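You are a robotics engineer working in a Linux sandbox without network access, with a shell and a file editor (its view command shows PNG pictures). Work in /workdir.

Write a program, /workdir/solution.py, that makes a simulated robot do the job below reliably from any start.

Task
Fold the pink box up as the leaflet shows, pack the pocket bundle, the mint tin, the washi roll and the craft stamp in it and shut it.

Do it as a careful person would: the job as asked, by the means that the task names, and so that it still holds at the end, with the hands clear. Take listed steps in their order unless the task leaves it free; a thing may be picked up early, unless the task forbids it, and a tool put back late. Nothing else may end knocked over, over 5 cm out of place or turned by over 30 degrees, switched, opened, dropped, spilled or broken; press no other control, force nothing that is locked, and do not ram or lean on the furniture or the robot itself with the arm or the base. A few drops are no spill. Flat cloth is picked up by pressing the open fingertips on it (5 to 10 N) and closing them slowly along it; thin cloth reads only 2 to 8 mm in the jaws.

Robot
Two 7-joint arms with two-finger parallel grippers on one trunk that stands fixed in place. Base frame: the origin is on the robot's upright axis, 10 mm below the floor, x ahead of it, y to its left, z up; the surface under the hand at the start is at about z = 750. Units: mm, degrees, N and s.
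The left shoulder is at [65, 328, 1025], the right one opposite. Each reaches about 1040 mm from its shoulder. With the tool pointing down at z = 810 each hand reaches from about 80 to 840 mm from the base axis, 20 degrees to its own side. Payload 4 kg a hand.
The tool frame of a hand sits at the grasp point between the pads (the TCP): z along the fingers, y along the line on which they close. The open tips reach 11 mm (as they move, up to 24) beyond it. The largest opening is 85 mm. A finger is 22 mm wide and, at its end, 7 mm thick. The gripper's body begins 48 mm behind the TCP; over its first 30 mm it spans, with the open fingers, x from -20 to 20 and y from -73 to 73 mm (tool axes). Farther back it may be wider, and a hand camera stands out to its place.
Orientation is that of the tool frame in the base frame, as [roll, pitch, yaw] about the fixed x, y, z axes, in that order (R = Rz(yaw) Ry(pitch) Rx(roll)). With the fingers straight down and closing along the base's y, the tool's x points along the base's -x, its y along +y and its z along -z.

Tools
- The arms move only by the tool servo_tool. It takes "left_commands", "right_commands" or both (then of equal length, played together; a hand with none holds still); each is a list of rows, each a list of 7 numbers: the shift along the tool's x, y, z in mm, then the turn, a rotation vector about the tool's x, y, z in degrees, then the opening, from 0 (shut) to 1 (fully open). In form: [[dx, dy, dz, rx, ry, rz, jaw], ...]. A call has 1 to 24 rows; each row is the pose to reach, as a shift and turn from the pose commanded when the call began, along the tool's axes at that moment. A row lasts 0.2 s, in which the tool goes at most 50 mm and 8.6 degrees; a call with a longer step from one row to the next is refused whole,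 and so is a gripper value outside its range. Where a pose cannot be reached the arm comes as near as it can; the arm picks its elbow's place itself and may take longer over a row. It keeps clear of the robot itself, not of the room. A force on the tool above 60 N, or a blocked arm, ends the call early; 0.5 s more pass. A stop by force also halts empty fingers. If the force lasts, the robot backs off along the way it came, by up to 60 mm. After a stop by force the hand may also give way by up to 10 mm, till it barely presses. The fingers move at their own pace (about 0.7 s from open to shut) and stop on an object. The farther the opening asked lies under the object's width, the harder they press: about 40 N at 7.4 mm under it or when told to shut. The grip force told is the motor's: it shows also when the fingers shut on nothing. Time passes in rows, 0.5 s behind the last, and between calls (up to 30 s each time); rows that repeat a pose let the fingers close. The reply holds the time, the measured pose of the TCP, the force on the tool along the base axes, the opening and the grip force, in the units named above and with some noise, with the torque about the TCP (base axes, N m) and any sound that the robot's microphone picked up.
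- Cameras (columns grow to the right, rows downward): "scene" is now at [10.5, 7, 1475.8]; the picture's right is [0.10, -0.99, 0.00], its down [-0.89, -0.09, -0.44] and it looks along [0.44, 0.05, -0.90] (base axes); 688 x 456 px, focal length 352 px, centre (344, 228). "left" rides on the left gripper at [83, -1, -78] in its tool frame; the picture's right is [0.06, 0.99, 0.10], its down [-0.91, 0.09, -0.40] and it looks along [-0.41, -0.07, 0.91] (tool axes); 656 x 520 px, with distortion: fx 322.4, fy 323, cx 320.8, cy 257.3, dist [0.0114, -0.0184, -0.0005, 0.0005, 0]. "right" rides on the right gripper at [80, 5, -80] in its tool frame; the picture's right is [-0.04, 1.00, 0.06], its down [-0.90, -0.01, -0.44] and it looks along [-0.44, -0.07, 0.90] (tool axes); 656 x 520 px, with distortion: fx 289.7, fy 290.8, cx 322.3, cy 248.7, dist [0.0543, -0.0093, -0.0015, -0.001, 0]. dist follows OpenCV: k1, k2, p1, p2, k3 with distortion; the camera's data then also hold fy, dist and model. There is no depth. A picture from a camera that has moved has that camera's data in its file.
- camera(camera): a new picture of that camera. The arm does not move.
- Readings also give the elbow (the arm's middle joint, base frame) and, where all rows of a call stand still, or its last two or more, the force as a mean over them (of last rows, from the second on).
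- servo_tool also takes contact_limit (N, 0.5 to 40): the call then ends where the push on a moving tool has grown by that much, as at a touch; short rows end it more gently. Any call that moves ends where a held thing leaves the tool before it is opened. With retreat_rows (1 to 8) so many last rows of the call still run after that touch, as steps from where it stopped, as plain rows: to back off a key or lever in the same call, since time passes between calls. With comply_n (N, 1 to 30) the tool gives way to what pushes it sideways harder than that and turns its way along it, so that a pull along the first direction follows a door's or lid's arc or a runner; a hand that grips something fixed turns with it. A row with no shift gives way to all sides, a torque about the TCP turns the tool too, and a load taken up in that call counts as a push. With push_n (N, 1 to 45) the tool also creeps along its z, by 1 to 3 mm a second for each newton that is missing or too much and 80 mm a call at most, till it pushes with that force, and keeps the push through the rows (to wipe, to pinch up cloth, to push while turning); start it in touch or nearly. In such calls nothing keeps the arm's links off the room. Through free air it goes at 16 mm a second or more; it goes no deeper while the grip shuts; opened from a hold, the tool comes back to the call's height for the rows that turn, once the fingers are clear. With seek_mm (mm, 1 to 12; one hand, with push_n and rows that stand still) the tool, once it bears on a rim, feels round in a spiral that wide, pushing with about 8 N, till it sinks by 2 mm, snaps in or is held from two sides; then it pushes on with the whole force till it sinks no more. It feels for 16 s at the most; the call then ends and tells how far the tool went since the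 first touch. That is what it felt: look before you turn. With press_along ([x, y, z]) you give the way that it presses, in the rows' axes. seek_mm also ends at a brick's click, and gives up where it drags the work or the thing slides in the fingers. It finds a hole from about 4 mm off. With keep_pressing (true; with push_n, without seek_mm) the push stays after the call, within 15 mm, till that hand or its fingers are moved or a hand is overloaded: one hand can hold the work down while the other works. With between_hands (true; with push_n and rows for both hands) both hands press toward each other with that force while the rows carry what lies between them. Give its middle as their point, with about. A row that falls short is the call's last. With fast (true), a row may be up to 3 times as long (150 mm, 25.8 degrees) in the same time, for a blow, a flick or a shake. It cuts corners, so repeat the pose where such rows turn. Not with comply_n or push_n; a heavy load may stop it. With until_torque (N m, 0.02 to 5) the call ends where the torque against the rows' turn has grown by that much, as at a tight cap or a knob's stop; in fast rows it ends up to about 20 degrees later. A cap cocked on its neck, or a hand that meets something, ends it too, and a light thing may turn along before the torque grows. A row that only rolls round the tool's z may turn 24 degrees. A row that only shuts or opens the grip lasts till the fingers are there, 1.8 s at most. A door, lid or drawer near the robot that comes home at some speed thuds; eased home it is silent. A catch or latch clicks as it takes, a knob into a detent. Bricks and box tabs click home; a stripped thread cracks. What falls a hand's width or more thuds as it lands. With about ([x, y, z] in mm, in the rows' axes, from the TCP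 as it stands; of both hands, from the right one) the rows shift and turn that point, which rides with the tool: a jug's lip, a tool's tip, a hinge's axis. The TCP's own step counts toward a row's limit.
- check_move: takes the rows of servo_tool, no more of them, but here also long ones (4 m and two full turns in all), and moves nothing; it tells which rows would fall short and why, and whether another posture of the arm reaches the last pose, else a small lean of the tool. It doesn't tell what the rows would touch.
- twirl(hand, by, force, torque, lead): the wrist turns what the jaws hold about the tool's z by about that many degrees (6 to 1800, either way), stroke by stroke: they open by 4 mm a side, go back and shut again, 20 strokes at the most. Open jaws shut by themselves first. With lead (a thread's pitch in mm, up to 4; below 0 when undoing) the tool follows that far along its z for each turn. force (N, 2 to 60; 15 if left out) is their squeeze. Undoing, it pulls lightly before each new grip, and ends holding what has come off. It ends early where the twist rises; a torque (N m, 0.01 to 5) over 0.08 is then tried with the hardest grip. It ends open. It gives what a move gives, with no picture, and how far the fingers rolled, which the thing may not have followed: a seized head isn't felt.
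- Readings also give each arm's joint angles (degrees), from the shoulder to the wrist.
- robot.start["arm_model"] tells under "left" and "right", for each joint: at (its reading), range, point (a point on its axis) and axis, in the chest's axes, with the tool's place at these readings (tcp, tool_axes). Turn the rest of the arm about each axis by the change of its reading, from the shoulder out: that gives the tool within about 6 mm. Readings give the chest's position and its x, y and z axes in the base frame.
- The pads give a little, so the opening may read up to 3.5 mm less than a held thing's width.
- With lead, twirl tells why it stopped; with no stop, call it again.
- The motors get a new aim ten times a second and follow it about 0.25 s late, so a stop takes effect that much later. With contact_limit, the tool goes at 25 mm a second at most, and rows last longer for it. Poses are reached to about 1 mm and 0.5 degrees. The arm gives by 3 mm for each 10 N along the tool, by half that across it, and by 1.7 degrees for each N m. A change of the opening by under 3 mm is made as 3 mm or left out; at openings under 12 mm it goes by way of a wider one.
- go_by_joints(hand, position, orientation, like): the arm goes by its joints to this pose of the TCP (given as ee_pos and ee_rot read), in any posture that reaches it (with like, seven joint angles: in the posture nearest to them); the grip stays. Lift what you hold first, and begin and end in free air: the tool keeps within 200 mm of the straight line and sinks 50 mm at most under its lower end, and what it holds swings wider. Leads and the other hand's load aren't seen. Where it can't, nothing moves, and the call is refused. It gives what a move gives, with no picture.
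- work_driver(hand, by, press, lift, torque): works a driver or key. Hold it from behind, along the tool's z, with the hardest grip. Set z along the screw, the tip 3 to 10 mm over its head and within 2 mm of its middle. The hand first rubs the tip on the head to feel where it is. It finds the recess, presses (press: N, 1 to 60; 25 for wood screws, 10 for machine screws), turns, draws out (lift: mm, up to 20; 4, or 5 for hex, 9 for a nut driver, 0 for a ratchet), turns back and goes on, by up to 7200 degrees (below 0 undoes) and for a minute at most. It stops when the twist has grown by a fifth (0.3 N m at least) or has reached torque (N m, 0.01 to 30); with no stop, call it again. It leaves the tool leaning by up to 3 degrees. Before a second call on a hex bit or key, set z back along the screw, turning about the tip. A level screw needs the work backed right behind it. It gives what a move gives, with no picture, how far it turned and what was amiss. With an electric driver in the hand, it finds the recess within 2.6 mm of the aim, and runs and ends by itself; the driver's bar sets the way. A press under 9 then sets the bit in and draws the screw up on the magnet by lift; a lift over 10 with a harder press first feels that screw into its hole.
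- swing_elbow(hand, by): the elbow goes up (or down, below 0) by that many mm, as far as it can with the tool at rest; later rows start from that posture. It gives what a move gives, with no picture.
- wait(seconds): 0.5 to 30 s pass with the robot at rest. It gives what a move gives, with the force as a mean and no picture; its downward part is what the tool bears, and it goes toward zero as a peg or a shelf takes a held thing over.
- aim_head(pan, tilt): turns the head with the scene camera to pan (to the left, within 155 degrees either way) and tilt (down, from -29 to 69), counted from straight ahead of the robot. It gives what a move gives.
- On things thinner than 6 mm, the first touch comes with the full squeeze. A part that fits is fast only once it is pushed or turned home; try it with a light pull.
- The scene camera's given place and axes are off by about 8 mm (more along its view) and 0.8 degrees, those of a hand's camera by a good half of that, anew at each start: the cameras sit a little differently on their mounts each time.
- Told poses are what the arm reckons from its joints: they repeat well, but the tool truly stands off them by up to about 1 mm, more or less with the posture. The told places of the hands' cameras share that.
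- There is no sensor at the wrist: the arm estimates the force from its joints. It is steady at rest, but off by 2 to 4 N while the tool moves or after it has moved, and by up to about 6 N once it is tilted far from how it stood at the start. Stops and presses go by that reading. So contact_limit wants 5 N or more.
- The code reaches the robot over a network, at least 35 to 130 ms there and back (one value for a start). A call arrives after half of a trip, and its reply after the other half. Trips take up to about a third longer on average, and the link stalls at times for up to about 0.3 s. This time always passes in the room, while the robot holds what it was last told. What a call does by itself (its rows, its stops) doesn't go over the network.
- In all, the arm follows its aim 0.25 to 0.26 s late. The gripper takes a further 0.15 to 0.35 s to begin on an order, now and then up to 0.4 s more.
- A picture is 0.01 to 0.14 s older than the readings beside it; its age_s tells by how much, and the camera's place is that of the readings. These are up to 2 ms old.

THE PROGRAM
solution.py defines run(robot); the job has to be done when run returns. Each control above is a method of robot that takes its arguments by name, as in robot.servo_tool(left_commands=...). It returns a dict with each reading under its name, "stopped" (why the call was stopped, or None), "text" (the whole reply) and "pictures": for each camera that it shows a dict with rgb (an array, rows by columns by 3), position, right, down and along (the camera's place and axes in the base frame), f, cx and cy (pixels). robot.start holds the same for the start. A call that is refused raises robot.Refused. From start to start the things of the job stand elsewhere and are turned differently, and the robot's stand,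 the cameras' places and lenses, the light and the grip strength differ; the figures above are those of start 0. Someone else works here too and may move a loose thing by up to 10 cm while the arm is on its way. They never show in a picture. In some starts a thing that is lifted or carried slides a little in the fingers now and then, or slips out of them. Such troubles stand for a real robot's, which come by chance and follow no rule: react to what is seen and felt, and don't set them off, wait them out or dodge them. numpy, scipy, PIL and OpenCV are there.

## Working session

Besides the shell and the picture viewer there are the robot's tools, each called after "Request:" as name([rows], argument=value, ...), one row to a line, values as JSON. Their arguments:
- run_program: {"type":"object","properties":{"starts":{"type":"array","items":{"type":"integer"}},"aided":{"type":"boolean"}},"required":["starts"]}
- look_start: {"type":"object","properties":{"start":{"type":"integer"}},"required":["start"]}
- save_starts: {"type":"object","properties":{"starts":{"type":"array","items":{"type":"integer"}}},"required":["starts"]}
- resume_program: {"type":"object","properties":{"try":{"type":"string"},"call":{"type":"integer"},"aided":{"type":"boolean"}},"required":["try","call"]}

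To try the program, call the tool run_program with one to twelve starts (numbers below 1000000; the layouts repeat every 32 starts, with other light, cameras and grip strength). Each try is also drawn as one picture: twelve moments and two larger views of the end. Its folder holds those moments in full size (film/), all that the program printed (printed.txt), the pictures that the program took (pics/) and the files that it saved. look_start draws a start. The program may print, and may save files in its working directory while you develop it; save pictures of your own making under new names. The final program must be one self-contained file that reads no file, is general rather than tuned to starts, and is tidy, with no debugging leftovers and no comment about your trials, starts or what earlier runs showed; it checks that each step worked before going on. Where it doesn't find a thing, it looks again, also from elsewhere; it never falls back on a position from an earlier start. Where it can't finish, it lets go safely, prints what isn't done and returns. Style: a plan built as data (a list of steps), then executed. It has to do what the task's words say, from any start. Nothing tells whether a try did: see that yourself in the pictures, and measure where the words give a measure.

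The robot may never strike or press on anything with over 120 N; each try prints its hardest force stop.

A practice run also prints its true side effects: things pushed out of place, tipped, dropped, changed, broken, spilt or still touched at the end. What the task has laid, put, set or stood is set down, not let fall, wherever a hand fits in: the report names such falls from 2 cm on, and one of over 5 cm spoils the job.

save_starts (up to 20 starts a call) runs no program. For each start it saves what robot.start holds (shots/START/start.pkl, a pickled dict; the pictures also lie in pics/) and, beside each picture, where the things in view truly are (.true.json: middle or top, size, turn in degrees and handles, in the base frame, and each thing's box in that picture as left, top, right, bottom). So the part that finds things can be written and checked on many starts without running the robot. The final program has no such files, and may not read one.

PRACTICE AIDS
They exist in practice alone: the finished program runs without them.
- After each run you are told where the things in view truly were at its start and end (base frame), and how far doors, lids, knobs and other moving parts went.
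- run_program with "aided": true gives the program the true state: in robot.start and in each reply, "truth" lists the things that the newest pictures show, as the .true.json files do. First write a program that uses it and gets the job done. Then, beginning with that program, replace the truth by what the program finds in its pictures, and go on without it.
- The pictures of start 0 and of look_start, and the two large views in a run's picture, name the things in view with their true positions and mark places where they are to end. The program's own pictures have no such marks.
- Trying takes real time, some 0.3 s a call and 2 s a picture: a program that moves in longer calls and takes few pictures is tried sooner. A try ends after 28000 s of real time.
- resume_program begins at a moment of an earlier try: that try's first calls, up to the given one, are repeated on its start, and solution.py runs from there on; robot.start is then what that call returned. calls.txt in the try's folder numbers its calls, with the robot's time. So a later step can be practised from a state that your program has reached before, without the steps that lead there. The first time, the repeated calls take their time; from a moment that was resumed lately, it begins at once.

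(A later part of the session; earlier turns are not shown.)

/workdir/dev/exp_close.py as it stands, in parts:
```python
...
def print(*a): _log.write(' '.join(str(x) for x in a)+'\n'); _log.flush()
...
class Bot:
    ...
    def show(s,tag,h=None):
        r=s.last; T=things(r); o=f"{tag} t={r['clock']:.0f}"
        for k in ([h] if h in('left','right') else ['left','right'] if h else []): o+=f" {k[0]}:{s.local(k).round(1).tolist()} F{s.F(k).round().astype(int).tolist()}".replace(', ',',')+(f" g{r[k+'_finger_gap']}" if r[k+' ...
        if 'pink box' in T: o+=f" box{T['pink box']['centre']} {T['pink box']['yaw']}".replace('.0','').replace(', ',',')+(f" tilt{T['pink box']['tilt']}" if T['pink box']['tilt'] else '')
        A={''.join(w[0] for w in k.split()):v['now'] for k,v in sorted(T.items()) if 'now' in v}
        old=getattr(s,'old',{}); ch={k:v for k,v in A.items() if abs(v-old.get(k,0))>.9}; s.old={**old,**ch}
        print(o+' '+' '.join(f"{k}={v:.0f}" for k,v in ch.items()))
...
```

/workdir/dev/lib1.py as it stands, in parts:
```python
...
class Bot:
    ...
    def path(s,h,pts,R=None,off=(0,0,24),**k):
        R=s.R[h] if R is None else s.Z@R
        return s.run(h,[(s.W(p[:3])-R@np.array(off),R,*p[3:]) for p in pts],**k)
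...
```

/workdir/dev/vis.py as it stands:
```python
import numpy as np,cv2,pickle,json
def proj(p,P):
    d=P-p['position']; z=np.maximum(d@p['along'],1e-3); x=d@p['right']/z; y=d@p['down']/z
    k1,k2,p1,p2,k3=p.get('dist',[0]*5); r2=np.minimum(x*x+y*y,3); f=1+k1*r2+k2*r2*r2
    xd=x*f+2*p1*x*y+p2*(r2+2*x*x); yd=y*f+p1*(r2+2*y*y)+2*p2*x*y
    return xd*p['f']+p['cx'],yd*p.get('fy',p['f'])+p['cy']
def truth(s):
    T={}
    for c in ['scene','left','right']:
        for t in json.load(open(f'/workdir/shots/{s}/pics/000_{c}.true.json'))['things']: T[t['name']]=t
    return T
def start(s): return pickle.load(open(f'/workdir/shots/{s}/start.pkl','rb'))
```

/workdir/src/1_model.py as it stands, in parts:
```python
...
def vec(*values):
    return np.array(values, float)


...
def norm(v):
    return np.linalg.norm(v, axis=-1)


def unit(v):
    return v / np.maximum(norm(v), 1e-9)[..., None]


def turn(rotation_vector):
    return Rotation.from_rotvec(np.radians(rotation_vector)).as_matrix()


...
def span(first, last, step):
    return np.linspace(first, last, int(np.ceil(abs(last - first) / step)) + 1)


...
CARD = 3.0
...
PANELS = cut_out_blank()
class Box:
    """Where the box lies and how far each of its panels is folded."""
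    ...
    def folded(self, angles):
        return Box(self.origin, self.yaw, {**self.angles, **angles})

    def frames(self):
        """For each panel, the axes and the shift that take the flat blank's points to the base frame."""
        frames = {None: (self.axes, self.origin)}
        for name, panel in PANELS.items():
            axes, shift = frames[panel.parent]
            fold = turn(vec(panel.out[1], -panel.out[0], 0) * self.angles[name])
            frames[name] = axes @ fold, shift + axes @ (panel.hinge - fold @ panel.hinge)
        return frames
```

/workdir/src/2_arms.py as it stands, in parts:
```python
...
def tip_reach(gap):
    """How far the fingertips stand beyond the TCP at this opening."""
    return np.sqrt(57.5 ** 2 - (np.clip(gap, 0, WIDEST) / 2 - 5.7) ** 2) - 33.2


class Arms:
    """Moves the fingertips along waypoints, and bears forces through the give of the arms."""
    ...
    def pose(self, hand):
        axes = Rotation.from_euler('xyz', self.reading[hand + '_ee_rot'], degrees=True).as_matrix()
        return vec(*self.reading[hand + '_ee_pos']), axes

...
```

View /workdir/v/a.png

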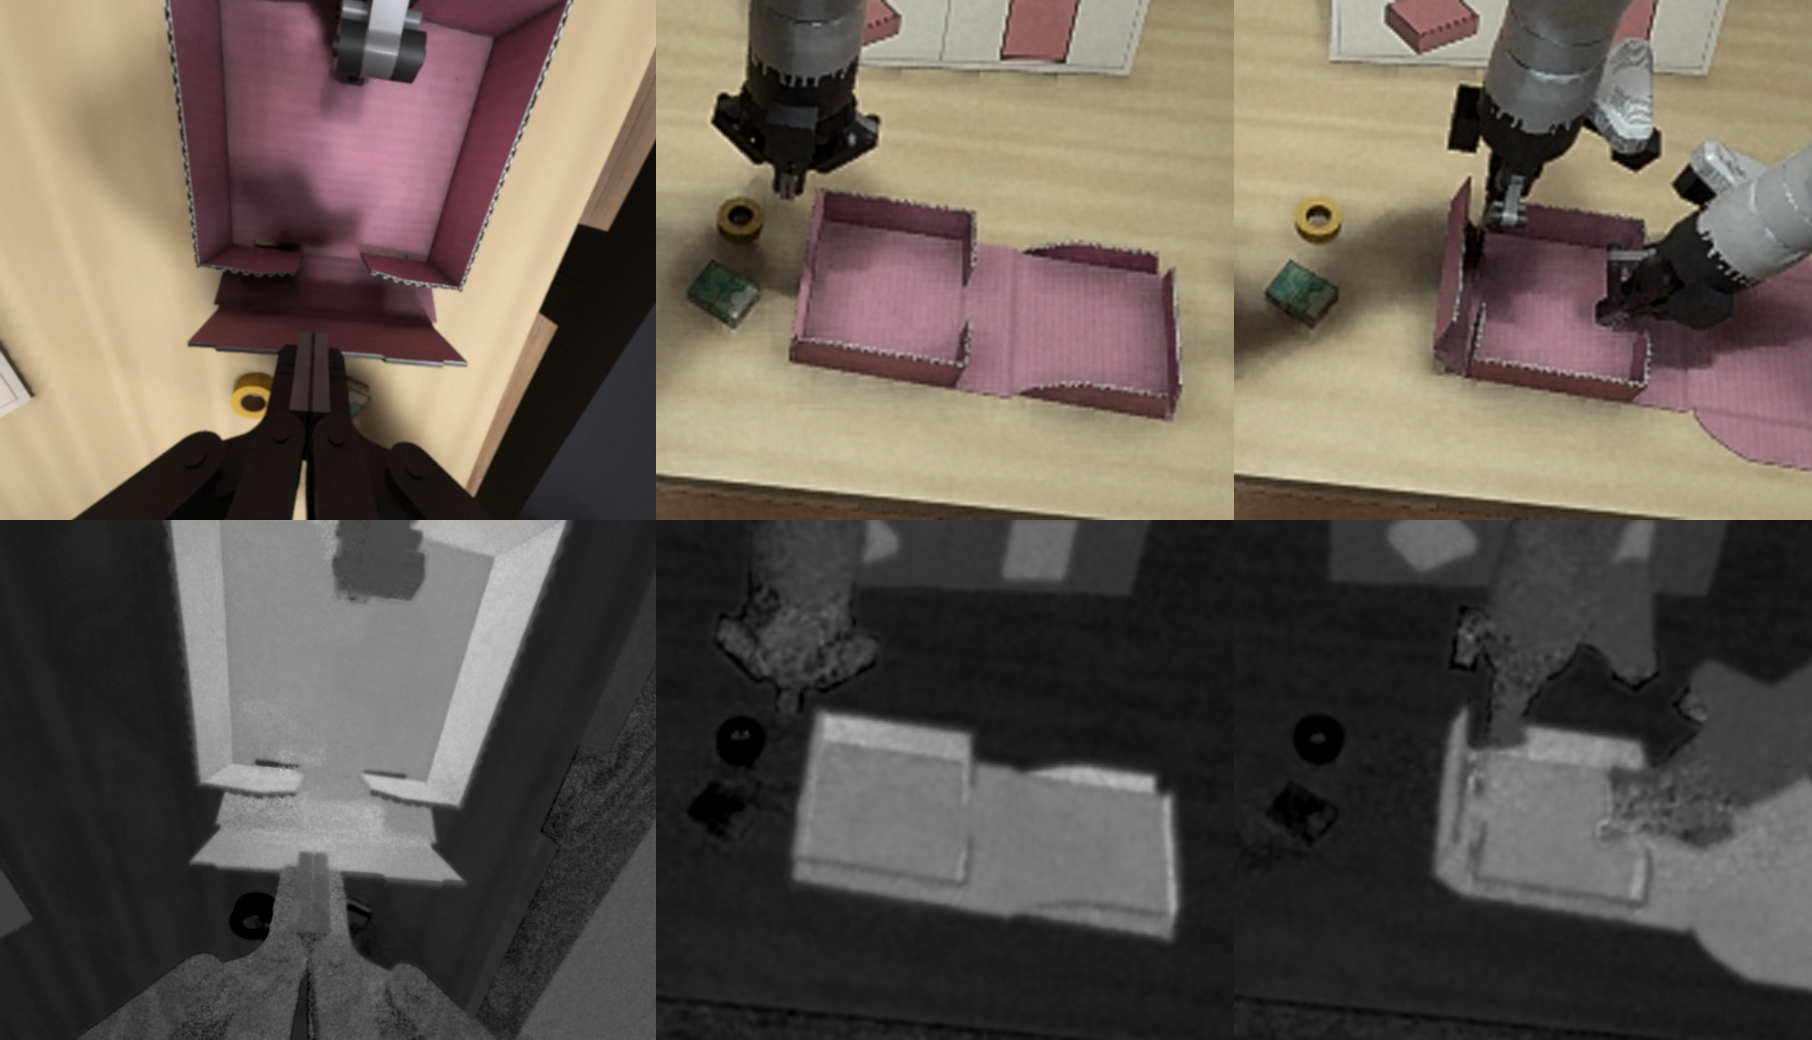

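```bash
cd /workdir; cat > src/3_view.py <<'E'
# ---------------------------------------------------------------- pictures

def blur(image, sigma):
    return cv2.GaussianBlur(image.astype(np.float32), (0, 0), sigma)


def robot_balls(arms, camera):
    """Centres and radii of balls that cover what this camera may see of the robot."""
    balls = []
    for hand in HANDS:
        tcp, axes = arms.pose(hand)
        gap = arms.gap(hand)
        parts = [(0, side * out, up, radius) for side in (-1, 1) for out, up, radius in (
            (gap / 2 + 3, 8, 17), (gap / 2 + 8, 28, 20), (gap / 2 + 18, 50, 24), (gap / 4 + 30, 72, 28),
            (45, 92, 30), (10, 85, 30))] + [(0, 0, 125, 47)]
        if hand != camera:
            parts += [(83, 0, 104, 38), (55, 0, 200, 58)] + [(0, 0, up, 54) for up in (170, 215, 260)]
            joints = arms.joints(hand)[0]
            for a, b in ((1, 3), (3, 5)):
                balls += [(*centre, 68) for centre in np.linspace(joints[a], joints[b], 8)]
        balls += [(*(tcp + axes @ (x, y, tip_reach(gap) - up)), radius) for x, y, up, radius in parts]
    return np.array(balls)


class View:
    """A picture with its camera. The mount is the camera's error: a shift and a turn in its own axes."""

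    def __init__(self, camera, picture, balls, mount):
        self.camera = camera
        self.picture = picture
        self.balls = balls
        self.colour = np.log(blur(picture['rgb'], 0.7) + 8)
        self.pink = self.colour @ np.float32([0.5, -1.5, 1])
        self.remount(mount)

    def remount(self, mount):
        told = np.array([self.picture[axis] for axis in ('right', 'down', 'along')], float).T
        self.position = vec(*self.picture['position']) + told @ mount[:3]
        self.axes = told @ turn(mount[3:])

    def project(self, points):
        lens = self.picture
        local = (points - self.position) @ self.axes
        x, y = (local[..., k] / np.maximum(local[..., 2], 1) for k in (0, 1))
        k1, k2, p1, p2, k3 = lens.get('dist', np.zeros(5))
        r2 = np.minimum(x * x + y * y, 3)
        radial = 1 + r2 * (k1 + r2 * (k2 + r2 * k3))
        u = x * radial + 2 * p1 * x * y + p2 * (r2 + 2 * x * x)
        v = y * radial + 2 * p2 * x * y + p1 * (r2 + 2 * y * y)
        return np.stack([u * lens['f'] + lens['cx'], v * lens.get('fy', lens['f']) + lens['cy']], -1)

    @staticmethod
    def sample(image, pixels):
        return cv2.remap(image, pixels.astype(np.float32), None, cv2.INTER_LINEAR, borderMode=cv2.BORDER_REPLICATE)

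    def sees(self, points):
        """Which points lie in the picture and not behind the robot."""
        pixels = self.project(points)
        seen = ((pixels > 5) & (pixels < np.array(self.pink.shape[::-1]) - 6)).all(-1)
        rays, depth = unit(points - self.position), norm(points - self.position)
        for *centre, radius in self.balls:
            to_ball = centre - self.position
            along = rays @ to_ball
            seen &= (to_ball @ to_ball - along ** 2 > radius ** 2) | (along < 0) | (along > depth + radius)
        return seen

    def on_level(self, points, height):
        """Where the rays through these points meet a level plane."""
        rays = points - self.position
        return self.position + rays * ((height - self.position[2]) / np.minimum(rays[..., 2], -1))[..., None]


class Map:
    """A view redrawn from straight above, on a level square. Rows run along x, columns along y."""

    def __init__(self, view, centre, radius, step):
        self.view, self.step = view, step
        ticks = np.arange(-radius, radius + step / 2, step)
        self.points = centre + ticks[:, None, None] * X + ticks[None, :, None] * Y
        pixels = view.project(self.points)
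        self.colour = view.sample(view.colour, pixels)
        self.pink = view.sample(view.pink, pixels)
        self.seen = view.sees(self.points)

    def covered_by(self, box):
        mask = np.zeros(self.pink.shape, np.uint8)
        for name, (axes, shift) in box.frames().items():
            corners = np.insert(PANELS[name].outline, 2, CARD, 1) @ axes.T + shift
            cells = (self.view.on_level(corners, self.points[0, 0, 2]) - self.points[0, 0]) / self.step
            cv2.fillPoly(mask, [np.int32(np.round(cells[:, 1::-1]))], 1)
        return mask > 0

    def grown(self, mask, by):
        return cv2.distanceTransform(np.uint8(~mask), cv2.DIST_L2, 5) * self.step <= by


# ---------------------------------------------------------------- seeing the box

def within(outline, points):
    """Which points lie inside a convex outline."""
    edges = np.roll(outline, -1, 0) - outline
    offsets = points[:, None, :2] - outline
    sides = edges[:, 0] * offsets[..., 1] - edges[:, 1] * offsets[..., 0]
    return (sides >= 0).all(1) | (sides <= 0).all(1)


def mark_rims(spacing=6):
    """Points along the rims of all panels: panel, place, outward direction, and whether the rim is a cut."""
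    marks = []
    for index, panel in enumerate(PANELS.values()):
        joined = [other for name, other in PANELS.items()
                  if name == panel.parent or PANELS.get(other.parent) is panel]
        for a, b in zip(panel.outline, np.roll(panel.outline, -1, 0)):
            out = unit(vec(b[1] - a[1], a[0] - b[0]))
            out *= np.sign(out @ (a - panel.outline.mean(0)))
            for point in np.linspace(a, b, max(3, int(norm(b - a) / spacing) + 1))[1:-1]:
                cut = not any(within(other.outline, (point + out)[None])[0] for other in joined)
                marks.append((index, (*point, CARD / 2), (*out, 0), cut))
    return [np.array(column) for column in zip(*marks)]


RIM_PANEL, RIM_POINT, RIM_OUT, RIM_CUT = mark_rims()
Matches = namedtuple('Matches', 'view panel point pixel across strength slack')


def stacked_frames(box):
    return [np.array(part) for part in zip(*box.frames().values())]


def card_depth(frames, eye, points):
    """How far the rays from the eye through these points go before they meet card."""
    rays, depth = unit(points - eye), np.full(len(points), np.inf)
    for panel, axes, shift in zip(PANELS.values(), *frames):
        start, along = (eye - shift) @ axes, rays @ axes
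        distance = (CARD / 2 - start[2]) / np.where(abs(along[:, 2]) < 1e-6, 1e-6, along[:, 2])
        hit = (distance > 0) & within(panel.outline, start + along * distance[:, None])
        depth = np.where(hit, np.minimum(depth, distance), depth)
    return depth


def match_rims(view, box, reach, chosen=slice(None)):
    """Looks for the box's rims within reach (mm) of where they should show.

    Against the table a rim is a drop in pinkness; against more card, a cut is a grey stripe.
    """
    frames = stacked_frames(box)
    panel, flat = RIM_PANEL[chosen], RIM_POINT[chosen]
    axes = frames[0][panel]
    point = np.einsum('nij,nj->ni', axes, flat) + frames[1][panel]
    out, face = np.einsum('nij,nj->ni', axes, RIM_OUT[chosen]), axes[:, :, 2]
    ray, depth = unit(point - view.position), norm(point - view.position)
    along = np.cross(face, out)
    aside = unit(np.cross(ray, along))
    aside *= np.where((aside * out).sum(1) < 0, -1, 1)[:, None]
    pixel = view.project(point)
    across = unit(view.project(point + along) - pixel)[:, ::-1] * (1, -1)
    scale = ((view.project(point + aside) - pixel) * across).sum(1)
    across, scale = across * np.sign(scale)[:, None], np.maximum(abs(scale), 0.05)

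    facing = -(ray * out).sum(1)
    stripe = CARD * np.maximum(facing, 0) * scale * RIM_CUT[chosen]
    probe = aside * ((stripe + 2.5) / scale)[:, None]
    before, inner, outer = card_depth(frames, view.position,
                                      np.vstack([point, point - probe, point + probe])).reshape(3, -1)
    on_card = np.isfinite(outer)
    usable = ((before > depth - 4) & np.isfinite(inner) & (~on_card | (stripe > 0.7))
              & view.sees(point) & (abs((ray * along).sum(1)) < 0.9))
    if not usable.any():
        return None
    # The drop shows at the face toward the camera, or a little way into the rim where that is in view.
    toward = -np.sign((ray * face).sum(1))
    lift = toward * np.select([on_card, facing < 0, RIM_CUT[chosen]], [0, 1.5, 0.6], -1.5)
    pixel, flat = view.project(point + face * lift[:, None]), flat + Z * lift[:, None]
    panel, flat, pixel, across, scale, stripe, on_card = (
        part[usable] for part in (panel, flat, pixel, across, scale, stripe, on_card))

    step = np.maximum(0.5, stripe / 4)
    limit = np.minimum((reach * scale + 1) / step, 60)
    ticks = np.arange(-int(limit.max()) - 9, int(limit.max()) + 10)
    profile = view.sample(view.pink, pixel[:, None] + (across * step[:, None])[:, None] * ticks[:, None])
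    drop = -np.gradient(cv2.GaussianBlur(profile, (19, 1), 3), axis=1) / 0.02
    smooth = cv2.GaussianBlur(profile, (7, 1), 1)
    dip = np.minimum(np.roll(smooth, 6, 1), np.roll(smooth, -6, 1)) - smooth
    response = np.where(on_card[:, None], dip / np.clip(0.05 * stripe, 0.06, 0.18)[:, None], drop)
    best = np.argmax(np.where(abs(ticks) <= limit[:, None], response, -np.inf), 1)
    left, peak, right = (response[np.arange(len(best)), best + k] for k in (-1, 0, 1))
    offset = ticks[best] + np.clip((right - left) / np.maximum(4 * peak - 2 * left - 2 * right, 1e-6), -1, 1)
    return Matches(view, panel, flat, pixel + across * (offset * step)[:, None], across,
                   np.clip(peak, 0, 1), 0.5 + 0.6 * scale)


def match_all(views, box, reach, chosen=slice(None)):
    return [m for m in (match_rims(view, box, reach, chosen) for view in views) if m is not None]


def agreement(views, box, chosen=slice(None)):
    """For each rim point in view, how well (0 to 1) the pictures bear it out."""
    return np.concatenate([m.strength for m in match_all(views, box, 1, chosen)] + [[]])


def rims_of(name):
    """Which rim points belong to a panel or to the panels that hang on it."""
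    def hangs(other):
        return other is not None and (other == name or hangs(PANELS[other].parent))

    return np.array([hangs(other) for other in PANELS])[RIM_PANEL]


def scan_hinge(views, box, name, angles):
    """The box with this panel at the angle that the pictures bear out best."""
    rims = rims_of(name)
    return max((box.folded({name: angle}) for angle in angles),
               key=lambda trial: (agreement(views, trial, rims) - 0.4).sum())


def fit_box(views, box, loose=(), reaches=(10, 4, 2), mounts=None, height_slack=0.0):
    """Fits the box's place and its loose panels to the rims; with mounts, also those cameras."""
    cameras = list(mounts or ())
    slack = vec(30, 30, height_slack, 10, *[8] * len(loose), *[s for name in cameras for s in MOUNT_SLACK[name]])
    first = 4 + len(loose)
    state = np.zeros(len(slack))
    state[first:] = vec(*[value for name in cameras for value in mounts[name]]) / slack[first:]

    def apply(state):
        change = state * slack
        for name, mount in zip(cameras, change[first:].reshape(-1, 6)):
            mounts[name] = mount
        for view in views:
            if view.camera in cameras:
                view.remount(mounts[view.camera])
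        angles = {name: box.angles[name] + more for name, more in zip(loose, change[4:])}
        return Box(box.origin + change[:3], box.yaw + change[3], {**box.angles, **angles})

    def misses(state, matches):
        axes, shift = stacked_frames(apply(state))
        parts = [3 * state]
        for m in matches:
            shown = m.view.project(np.einsum('nij,nj->ni', axes[m.panel], m.point) + shift[m.panel])
            miss = ((shown - m.pixel) * m.across).sum(1) / m.slack * (m.strength > 0.6)
            parts.append(np.sign(miss) * np.sqrt(np.log1p(miss ** 2)))
        return np.concatenate(parts)

    for reach in reaches:
        matches = match_all(views, apply(state), reach)
        state = least_squares(misses, state, args=(matches,), max_nfev=15, ftol=1e-4, diff_step=None).x
    return apply(state)


def search_box(view, box, radius, yaws):
    """The place and yaw at which the box's silhouette covers the pink in the picture best."""
    chart = Map(view, box.origin, radius + 330, 4)
    table = np.median(chart.pink[chart.seen])
    pink = np.float32(np.clip((chart.pink - max(table, 0) - 0.15) / 0.08, -1, 1) * chart.seen)
    margin = radius // 4
    best, found = -np.inf, box
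    for yaw in box.yaw + np.asarray(yaws):
        inside = chart.covered_by(Box(box.origin, yaw, box.angles))
        stencil = np.float32(2.0 * inside - chart.grown(inside, 25))[margin:-margin, margin:-margin]
        _, score, _, (column, row) = cv2.minMaxLoc(cv2.matchTemplate(pink, stencil, cv2.TM_CCORR))
        if score > best:
            best, found = score, Box(box.origin + 4 * vec(row - margin, column - margin, 0), yaw, box.angles)
    return found


E
python3 - <<'E'
import re
s=open('/workdir/src/1_model.py').read()
s=s.replace("""        frames = {None: (self.axes, self.origin)}
        for name, panel in PANELS.items():
            axes, shift = frames[panel.parent]
""","""        frames = {}
        for name, panel in PANELS.items():
            axes, shift = frames[panel.parent] if panel.parent else (self.axes, self.origin)
""").replace("    return Rotation.from_rotvec(np.radians(rotation_vector)).as_matrix()","    return cv2.Rodrigues(np.radians(rotation_vector))[0]")
open('/workdir/src/1_model.py','w').write(s)
s=open('/workdir/src/3_view.py').read()
s=s.replace("def blur(image","MOUNT_SLACK = {'scene': (8, 8, 12, 0.8, 0.8, 0.8), **dict.fromkeys(HANDS, (4, 4, 6, 0.5, 0.5, 0.5))}\n\n\ndef blur(image",1).replace(", diff_step=None","")
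open('/workdir/src/3_view.py','w').write(s)
E
cat > dev/load.py <<'E'
import glob,sys,time,pickle,json,os
for f in sorted(glob.glob('/workdir/src/[0-9]*.py')): exec(compile(open(f).read(),f,'exec'))
sys.path.insert(0,'/workdir/dev')
from vis import truth,start
np.set_printoptions(precision=1,suppress=True,linewidth=170)
_S=start(3)
class Stub: pass
def arms_of(reading,box=None,model=None):
    r=Stub(); r.start={'arm_model':model or _S['arm_model'],**reading}; return Arms(r,box or Box())
def draw(view,box,scale=2,reach=2):
    im=cv2.resize(view.picture['rgb'][...,::-1].copy(),None,fx=scale,fy=scale,interpolation=cv2.INTER_CUBIC)
    m=match_rims(view,box,reach)
    if m is None: return im
    A,T=stacked_frames(box); px=view.project(np.einsum('nij,nj->ni',A[m.panel],m.point)+T[m.panel])
    for p,s in zip(px,m.strength): cv2.circle(im,tuple(int(round(x)) for x in (p+.5)*scale-.5),1,(0,255,0) if s>.6 else (255,0,0),-1)
    return im
E
cat > /tmp/t1.py <<'E'
exec(open('/workdir/dev/load.py').read())
for s in range(32):
    S=start(s); T=truth(s)['pink box']; a=arms_of(S); t=time.time()
    v=View('scene',S['pictures']['scene'],robot_balls(a,'scene'),np.zeros(6))
    b=search_box(v,Box((480,-150,741)),400,range(-180,180,4))
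    c=fit_box([v],b,height_slack=20)
    g=agreement([v],c)
    print(s,b.origin-T['centre'],c.origin-T['centre'],round((c.yaw-T['yaw'])%360-180,1),len(g),g.mean().round(2),round(time.time()-t,1))
E
python3 /tmp/t1.py
```

```text
0 [405. -78. -10.] [403.  -76.7 -10.9] 87.8 72 0.07 0.3
1 [ 328. -161.    8.] [ 328. -161.    8.] 69.0 64 0.04 0.2
2 [-3. -8.  1.] [-0.5 -7.8  4.2] -0.1 199 1.0 0.2
3 [8. 0. 4.] [ 3.7 -0.4  7.2] -0.2 200 1.0 0.2
4 [ 7. -2. -3.] [-2.7  7.3 13.1] -0.6 200 1.0 0.2
5 [ 9. -2.  8.] [ 7.4 -2.5  0.8] 1.3 154 1.0 0.3
6 [-7. 22.  3.] [-5.  21.3  5.3] 0.6 200 1.0 0.3
7 [ 5. -6.  6.] [ 3.5 -0.7  5.1] -0.1 193 0.98 0.3
8 [-19.   5.   7.] [-17.6   1.7   0.1] -0.2 201 1.0 0.3
9 [-435. -307.    8.] [-435. -307.    8.] 32.0 47 0.1 0.2
10 [ 5. 12.  2.] [ 7.1  9.7 -2.6] -1.0 185 0.99 0.2
11 [ 5. -3. -6.] [-2.   1.9  6.7] 0.7 200 1.0 0.2
12 [ 404. -143.   -8.] [ 393.9 -139.2  -12.9] 38.6 57 0.29 0.3
13 [23.  4. -9.] [ 6.9 10.5 17.3] -1.1 200 1.0 0.3
14 [ 1. 17.  7.] [ 7.4 13.4 -5.6] -0.4 200 0.99 0.2
15 [-10.  -5.   8.] [-7.6 -6.7  3. ] 0.6 200 1.0 0.2
16 [17. -3. -5.] [14.2 -1.1  0.3] 0.6 170 1.0 0.2
17 [-292. -320.  -10.] [-278.7 -323.6   -8.5] 35.8 75 0.16 0.3
18 [-4. 17. -7.] [-3.1 15.1 -3.5] -1.5 203 0.99 0.3
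19 [ 21. -16.   1.] [  8.7 -10.2  21.9] 0.0 194 1.0 0.3
20 [-7. 20.  9.] [ 0.4 17.2  4. ] -0.1 200 1.0 0.3
21 [12. -6. -6.] [ 6.6 -3.3 -1.6] 0.8 200 1.0 0.3
22 [ 13. -17.   3.] [ 11.4 -13.    7.8] 0.5 201 0.99 0.3
23 [-3.  9. -2.] [-0.4 11.5 -5.1] -0.8 138 1.0 0.3
24 [  9.   5. -10.] [ 5.5  8.1 -2.5] 0.3 200 0.99 0.3
25 [ 7. -9.  0.] [ 0.6 -4.2 10.7] -0.2 200 1.0 0.3
26 [-8.  4. -9.] [ -3.7   3.5 -13.5] -0.2 200 1.0 0.3
27 [ 3. -4. -4.] [ 2. -3.  1.] -0.1 191 1.0 0.3
28 [8. 8. 2.] [5.7 8.2 6.7] 0.2 200 1.0 0.3
29 [ 14.  -9. -10.] [ 2.8 -2.9  7.8] -0.6 200 1.0 0.3
30 [6. 1. 1.] [4.7 4.5 3.9] -0.4 166 1.0 0.3
31 [ 3. -2.  4.] [ 0.8  3.4 11.8] -0.4 133 1.0 0.3
```

```bash
cd /workdir; python3 - <<'E'
s=open('/workdir/src/3_view.py').read()
s=s.replace("""    table = np.median(chart.pink[chart.seen])
    pink = np.float32(np.clip((chart.pink - max(table, 0) - 0.15) / 0.08, -1, 1) * chart.seen)
""","""    table = np.median(chart.pink[chart.seen & (norm(chart.points - box.origin) < 400)])
    pink = np.where(chart.seen, np.clip(chart.pink - table, 0, 0.5), np.float32(0.15))
""").replace("""        stencil = np.float32(2.0 * inside - chart.grown(inside, 25))[margin:-margin, margin:-margin]
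""","""        around = chart.grown(inside, 25) & ~inside
        stencil = np.float32(inside / inside.sum() - around / around.sum())[margin:-margin, margin:-margin]
""")
open('/workdir/src/3_view.py','w').write(s)
E
python3 /tmp/t1.py | awk '{ if ($(NF-1)<0.97) print }'; cat > /tmp/t2.py <<'E'
exec(open('/workdir/dev/load.py').read())
ims=[]
for s in (0,3,4,6,8,16,19,20,27,29):
    S=start(s); T=truth(s)['pink box']; a=arms_of(S); t=time.time()
    v=View('scene',S['pictures']['scene'],robot_balls(a,'scene'),np.zeros(6))
    m=Map(v,vec(560,-20,T['centre'][2]),450,2.5)
    rgb=np.clip((np.exp(m.colour)-8)*1.2,0,255)[::-1,::-1,::-1].astype('u1')
    d=m.colour-np.median(m.colour[m.seen],0)
    f=np.clip(128+np.dstack([d[...,2]-d[...,1],d[...,1]-d[...,0],d[...,0]-d[...,2]])*300,0,255)*m.seen[...,None]
    ims.append(np.vstack([rgb,f[::-1,::-1].astype('u1')]))
cv2.imwrite('v/a.png',np.vstack([np.hstack(ims[:5]),np.hstack(ims[5:])]))
E
python3 /tmp/t2.py
```

```text
(no output)
```

View /workdir/v/a.png

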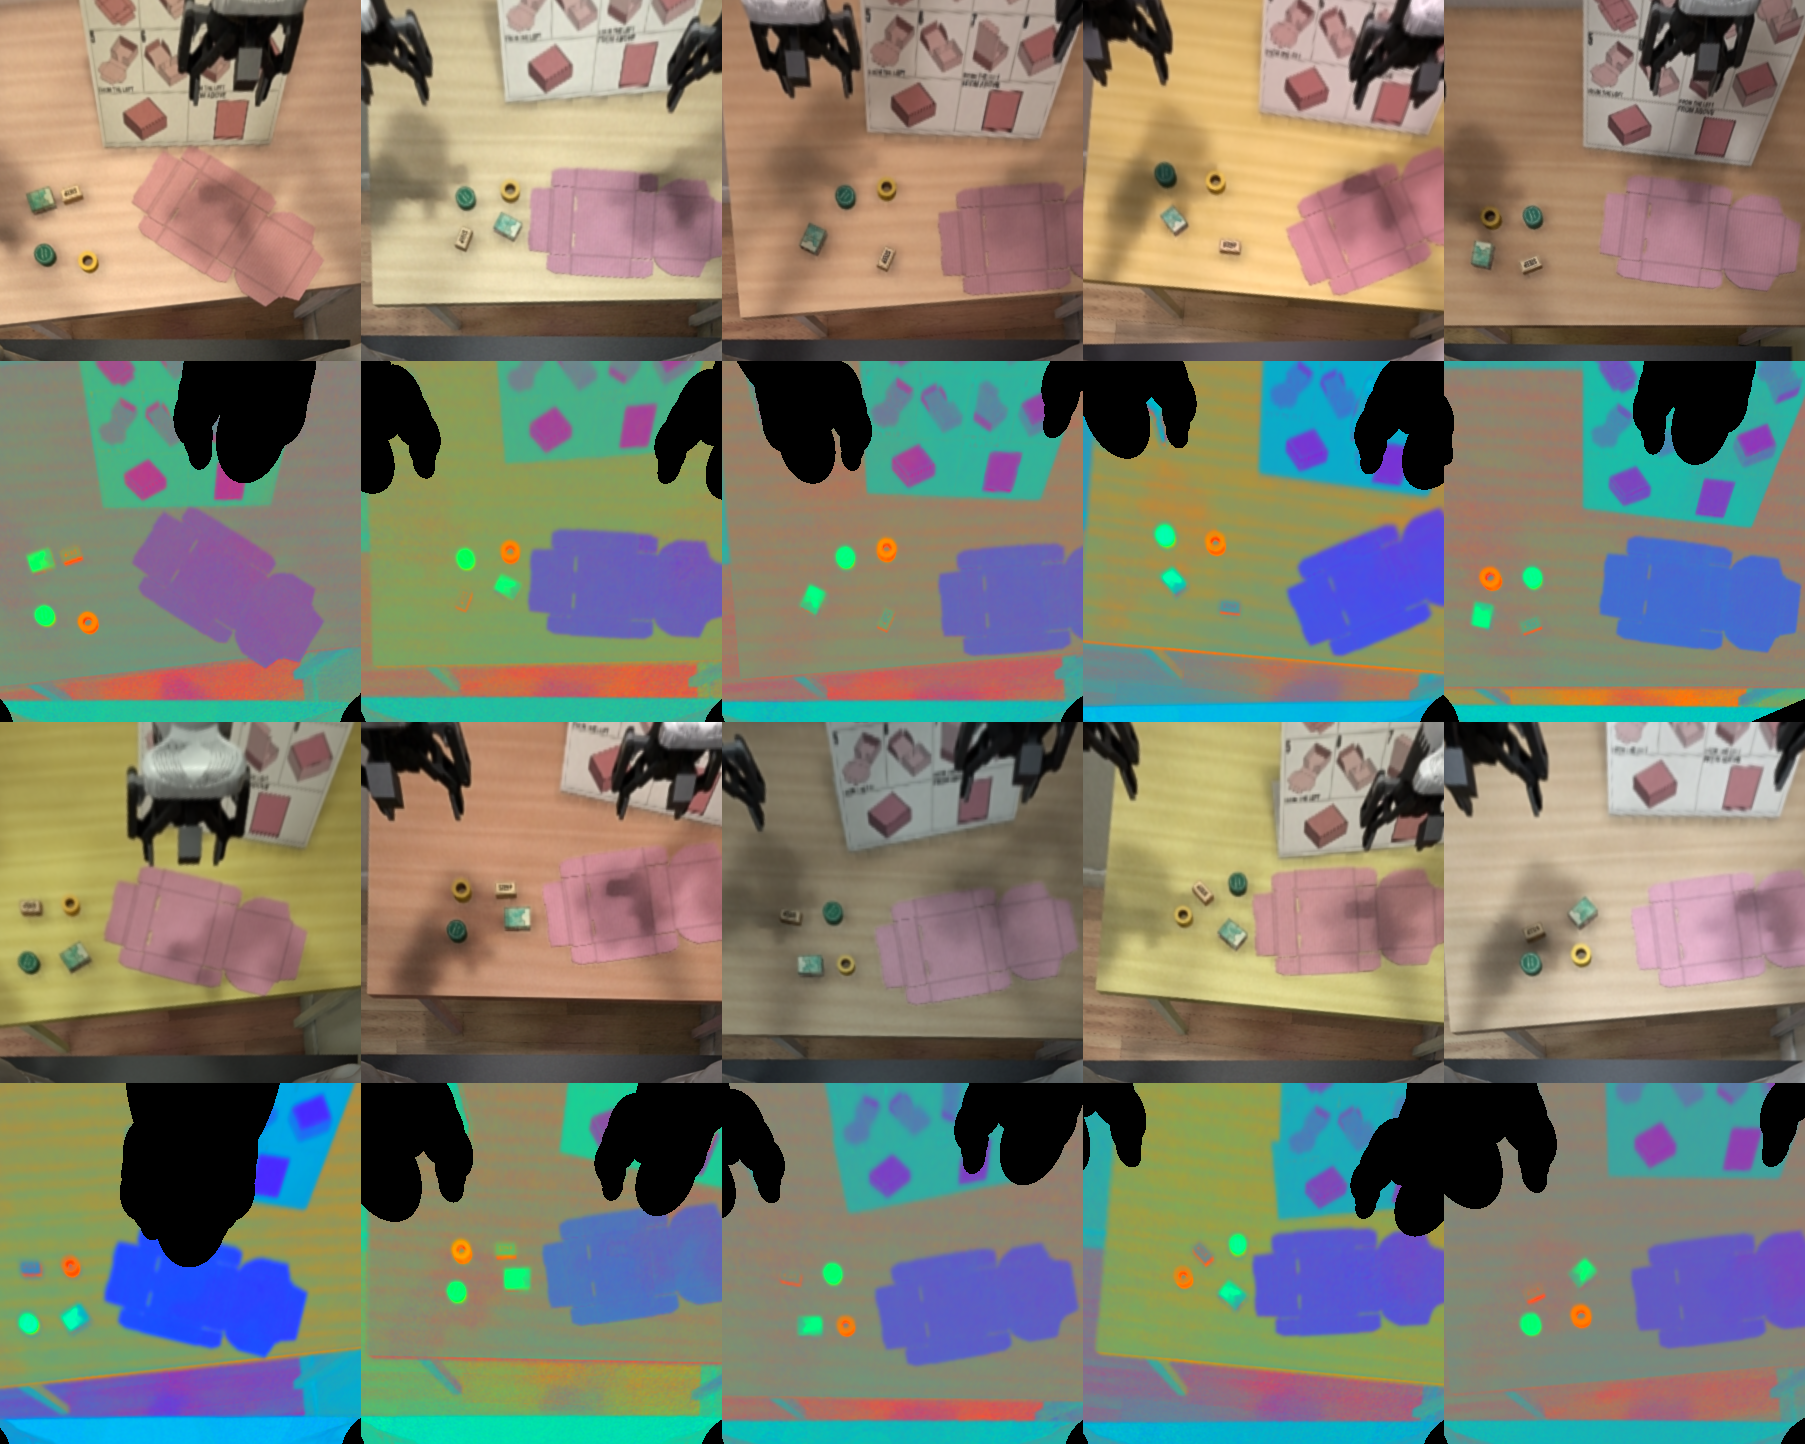

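```bash
cd /workdir; cat > src/4_table.py <<'E'
# ---------------------------------------------------------------- seeing the table and the things

Kind = namedtuple('Kind', 'cue length width')          # round things have no width
KINDS = {
    'pocket bundle': Kind('green', 59, 46),
    'mint tin': Kind('green', 50, None),
    'washi roll': Kind('yellow', 45, None),
    'craft stamp': Kind('print', 50, 28),
}
THING_HEIGHT = 19.0
Thing = namedtuple('Thing', 'name centre yaw length width support')
Table = namedtuple('Table', 'edge yaw behind')


def tint(chart, near):
    """Greenness and yellowness of each cell, counted from the table's colour in the near cells."""
    chroma = chart.colour[..., 1:2] - chart.colour[..., ::2]
    return chroma - np.median(chroma[near & chart.seen], 0)


def foreign(chart, box):
    """The wide areas that are neither table nor box: the leaflet, the walls, the floor."""
    card = chart.covered_by(box)
    differs = norm(blur(tint(chart, chart.grown(card, 90) & ~card), 3 / chart.step)) > 0.08
    differs &= chart.seen & ~chart.grown(card, 10)
    core = ~chart.grown(~differs, 42)
    return chart.grown(core, 65) & differs


def survey_table(view, box):
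    """A point on the table's front edge, the yaw of that edge, and the outline of what stands behind."""
    chart = Map(view, box.origin, 450, 2.5)
    valid = chart.seen & ~chart.grown(chart.covered_by(box), 12)
    slope = np.clip(norm(np.gradient(chart.colour, axis=0)) / 0.12, 0, 1)
    layers = np.float32(np.dstack([slope * valid, valid]))
    size, lines = len(slope), []
    for yaw in span(-20, 20, 0.4):
        shear = np.tan(np.radians(yaw))
        summed = cv2.warpAffine(layers, np.float32([[1, 0, 0], [shear, 1, -shear * (size // 2)]]),
                                (size, size)).sum(1)[:size // 2 - 15]
        lines += [(score, row, yaw) for row, score in enumerate(summed[:, 0] / (summed[:, 1] + 20))]
    good = 0.7 * max(lines)[0]
    nearest = max(row for score, row, _ in lines if score > good)
    _, row, yaw = max(line for line in lines if line[1] > nearest - 6)
    behind = foreign(chart, box) & (chart.points[..., 0] > box.origin[0])
    return Table(chart.points[row, size // 2], yaw, chart.points[behind])


def cue_maps(chart, near):
    """How strongly each cell looks like the middle of a green, a yellow or a printed thing."""
    green, yellow = np.moveaxis(tint(chart, near), -1, 0)
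    green = np.clip((green - 0.15) / 0.2, 0, 1)
    yellow = np.clip((yellow - 0.1) / 0.4, 0, 1) * (1 - green)
    grey = blur(chart.colour.mean(-1), 2 / chart.step)
    ink = np.clip((blur(grey, 5 / chart.step) - grey - 0.03) / 0.1, 0, 1)
    return {'green': green, 'yellow': yellow, 'print': ink}


def spot_things(view, box, table, names):
    """Rough places of these things on the table, as pairs of cue and point, the likeliest first."""
    chart = Map(view, box.origin + vec(0, 200, THING_HEIGHT / 2), 550, 2.5)
    card = chart.covered_by(box)
    ahead = (chart.points - table.edge) @ turn(table.yaw * Z)[:, 0]
    free = ~chart.grown(card, 7) & ~chart.grown(foreign(chart, box) | ~chart.seen, 12) & (ahead > 12)
    cues = cue_maps(chart, chart.grown(card, 90) & ~card)
    spots = []
    for cue in (kind.cue for name, kind in KINDS.items() if name in names):
        blob = blur(cues[cue] * free, 13 / chart.step)
        (xx, xy), (_, yy) = (np.gradient(part) for part in np.gradient(blob))
        roundness = -(xx + yy) - np.hypot(xx - yy, 2 * xy)
        cell = np.unravel_index(np.argmax(roundness * free), blob.shape)
        if blob[cell] > 0.08:
            spots.append((cue, chart.points[cell]))
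            free &= norm(chart.points - chart.points[cell]) > 42
    return spots


E
cat > /tmp/t3.py <<'E'
exec(open('/workdir/dev/load.py').read())
ims=[]
for s in range(32):
    S=start(s); T=truth(s); a=arms_of(S); t=time.time()
    v=View('scene',S['pictures']['scene'],robot_balls(a,'scene'),np.zeros(6))
    b=fit_box([v],search_box(v,Box((480,-150,741)),400,range(-180,180,4)),height_slack=20)
    tb=survey_table(v,b); sp=spot_things(v,b,tb,KINDS); d=b.origin-T['pink box']['centre']
    err=[int(min([norm((p-d-T[n]['centre'])[:2]) for c,p in sp if c==k.cue]+[999])) for n,k in KINDS.items()]
    R=turn(tb.yaw*Z); L=(tb.behind-b.origin)@R; L=L[(L[:,1]>-250)&(L[:,1]<150)]
    e=(b.origin-tb.edge)@R[:,0]
    print(s,err,round(tb.yaw,1),'x',int(b.origin[0]),'edge',int(e),'behind',int(L[:,0].min(initial=999)),'room',int(e+L[:,0].min(initial=999)))
    im=S['pictures']['scene']['rgb'][...,::-1].copy()
    for p in v.project(tb.behind[::7]).astype(int): cv2.circle(im,tuple(p.tolist()),1,(0,0,255),-1)
    cv2.line(im,*[tuple(v.project(tb.edge+k*R[:,1]).astype(int).tolist()) for k in (-500,500)],(0,255,0),2)
    ims.append(cv2.resize(im,(230,152),interpolation=cv2.INTER_AREA))
cv2.imwrite('v/a.png',np.vstack([np.hstack(ims[i:i+8]) for i in range(0,32,8)]))
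E
python3 /tmp/t3.py
```

```text
0 [13, 10, 15, 401] 6.8 x 477 edge 215 behind 174 room 390
1 [22, 11, 13, 11] 0.0 x 518 edge 130 behind 225 room 355
2 [12, 11, 15, 26] 3.6 x 462 edge 182 behind 315 room 497
3 [14, 6, 16, 19] 1.2 x 447 edge 189 behind 310 room 500
4 [16, 9, 13, 12] 4.4 x 406 edge 139 behind 239 room 379
5 [7, 3, 26, 8] 7.6 x 622 edge 210 behind 205 room 416
6 [9, 8, 23, 431] -4.8 x 434 edge 181 behind 248 room 430
7 [13, 9, 14, 25] -6.0 x 682 edge 238 behind 157 room 396
8 [8, 14, 14, 5] 0.0 x 429 edge 230 behind 164 room 394
9 [22, 15, 10, 19] 4.0 x 530 edge 204 behind 171 room 376
10 [11, 9, 8, 20] 4.8 x 434 edge 149 behind 249 room 399
11 [9, 2, 20, 26] 3.6 x 429 edge 212 behind 236 room 448
12 [11, 7, 20, 23] -0.8 x 478 edge 212 behind 256 room 469
13 [9, 11, 9, 19] -0.4 x 447 edge 234 behind 179 room 414
14 [12, 15, 12, 19] 3.2 x 430 edge 202 behind 233 room 435
15 [14, 8, 21, 24] 4.4 x 394 edge 179 behind 284 room 463
16 [11, 2, 19, 25] 6.4 x 497 edge 193 behind 178 room 372
17 [17, 23, 7, 17] 4.0 x 413 edge 172 behind 194 room 366
18 [3, 15, 9, 12] -7.2 x 412 edge 193 behind 165 room 358
19 [13, 4, 16, 461] -1.2 x 535 edge 224 behind 195 room 420
20 [12, 9, 12, 10] -0.8 x 447 edge 224 behind 252 room 477
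21 [12, 3, 12, 28] 2.8 x 422 edge 162 behind 212 room 374
22 [13, 10, 11, 442] -6.4 x 478 edge 206 behind 999 room 1205
23 [19, 9, 19, 11] 0.8 x 498 edge 214 behind 172 room 387
24 [11, 10, 16, 26] 4.4 x 444 edge 186 behind 230 room 417
25 [12, 6, 17, 4] -5.6 x 465 edge 231 behind 170 room 401
26 [13, 13, 19, 5] 6.8 x 464 edge 206 behind 252 room 458
27 [15, 2, 17, 24] -5.2 x 510 edge 224 behind 144 room 368
28 [8, 3, 12, 9] 2.8 x 449 edge 234 behind 152 room 387
29 [16, 11, 16, 14] 4.8 x 484 edge 196 behind 266 room 463
30 [12, 11, 16, 20] 5.2 x 582 edge 206 behind 191 room 398
31 [10, 14, 12, 22] -3.6 x 349 edge 157 behind 273 room 430
```

View /workdir/v/a.png

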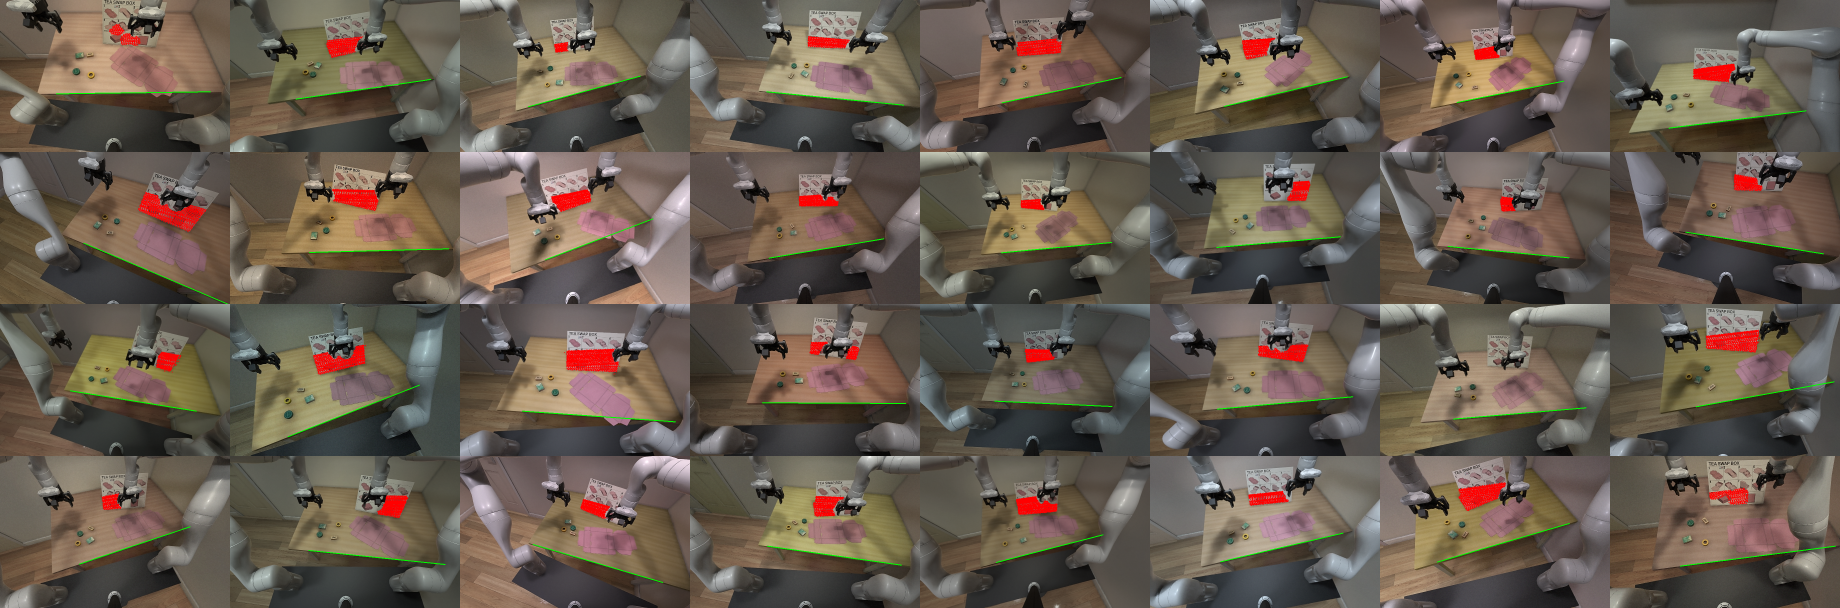

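```bash
cd /workdir; python3 - <<'E'
s=open('/workdir/src/4_table.py').read()
a=s.index("def foreign"); b=s.index("def survey_table")
s=s[:a]+'''def ink(chart):
    """How much (0 to 1) each cell looks like a thin dark line."""
    grey = blur(chart.colour.mean(-1), 2 / chart.step)
    return np.clip((blur(grey, 5 / chart.step) - grey - 0.03) / 0.1, 0, 1)


def foreign(chart, box, ahead):
    """The wide areas ahead of the table's edge that are neither table nor box, such as the leaflet."""
    card = chart.covered_by(box)
    differs = (norm(blur(tint(chart, chart.grown(card, 90) & ~card), 3 / chart.step)) > 0.09) | (ink(chart) > 0.1)
    differs &= ahead & chart.seen & ~chart.grown(card, 12)
    _, labels, stats, _ = cv2.connectedComponentsWithStats(np.uint8(chart.grown(differs, 3)))
    wide = differs & (stats[:, 2:4].max(1) * chart.step > 240)[labels]
    return ~chart.grown(~chart.grown(wide, 100), 97)


'''+s[b:]
s=s.replace("""    behind = foreign(chart, box) & (chart.points[..., 0] > box.origin[0])
""","""    behind = foreign(chart, box, chart.points[..., 0] > box.origin[0])
""").replace("""    grey = blur(chart.colour.mean(-1), 2 / chart.step)
    ink = np.clip((blur(grey, 5 / chart.step) - grey - 0.03) / 0.1, 0, 1)
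    return {'green': green, 'yellow': yellow, 'print': ink}""","""    return {'green': green, 'yellow': yellow, 'print': ink(chart)}""").replace("""turn(table.yaw * Z)[:, 0]
    free = ~chart.grown(card, 7) & ~chart.grown(foreign(chart, box) | ~chart.seen, 12) & (ahead > 12)""","""turn(table.yaw * Z)[:, 0] > 12
    free = ahead & ~chart.grown(card, 7) & ~chart.grown(foreign(chart, box, ahead) | ~chart.seen, 12)""")
open('/workdir/src/4_table.py','w').write(s)
E
python3 /tmp/t3.py | awk '{printf "%s %s%s%s%s %s | ",$1,$2,$3,$4,$5,$NF}'
```

```text
0 [13,10,15,2] 369 | 1 [22,11,13,11] 350 | 2 [12,11,15,26] 1181 | 3 [14,6,16,19] 490 | 4 [16,9,13,12] 371 | 5 [7,3,26,8] 411 | 6 [9,8,23,431] 419 | 7 [13,9,14,25] 394 | 8 [8,14,14,5] 387 | 9 [22,15,10,19] 371 | 10 [11,9,8,20] 392 | 11 [9,2,20,26] 442 | 12 [11,7,20,23] 431 | 13 [9,11,9,19] 409 | 14 [12,15,12,19] 433 | 15 [14,8,21,24] 457 | 16 [11,2,19,25] 369 | 17 [17,23,7,17] 359 | 18 [3,15,9,12] 333 | 19 [13,4,16,461] 415 | 20 [12,9,12,10] 472 | 21 [12,3,12,28] 370 | 22 [13,10,11,442] 1205 | 23 [19,9,19,11] 387 | 24 [11,10,16,26] 349 | 25 [12,6,17,4] 393 | 26 [13,13,19,5] 445 | 27 [15,2,17,24] 366 | 28 [8,3,12,9] 379 | 29 [16,11,16,14] 452 | 30 [12,11,16,20] 395 | 31 [10,14,12,22] 398 | /workdir/src/3_view.py:97: RuntimeWarning: overflow encountered in multiply
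  return cv2.distanceTransform(np.uint8(~mask), cv2.DIST_L2, 5) * self.step <= by
```

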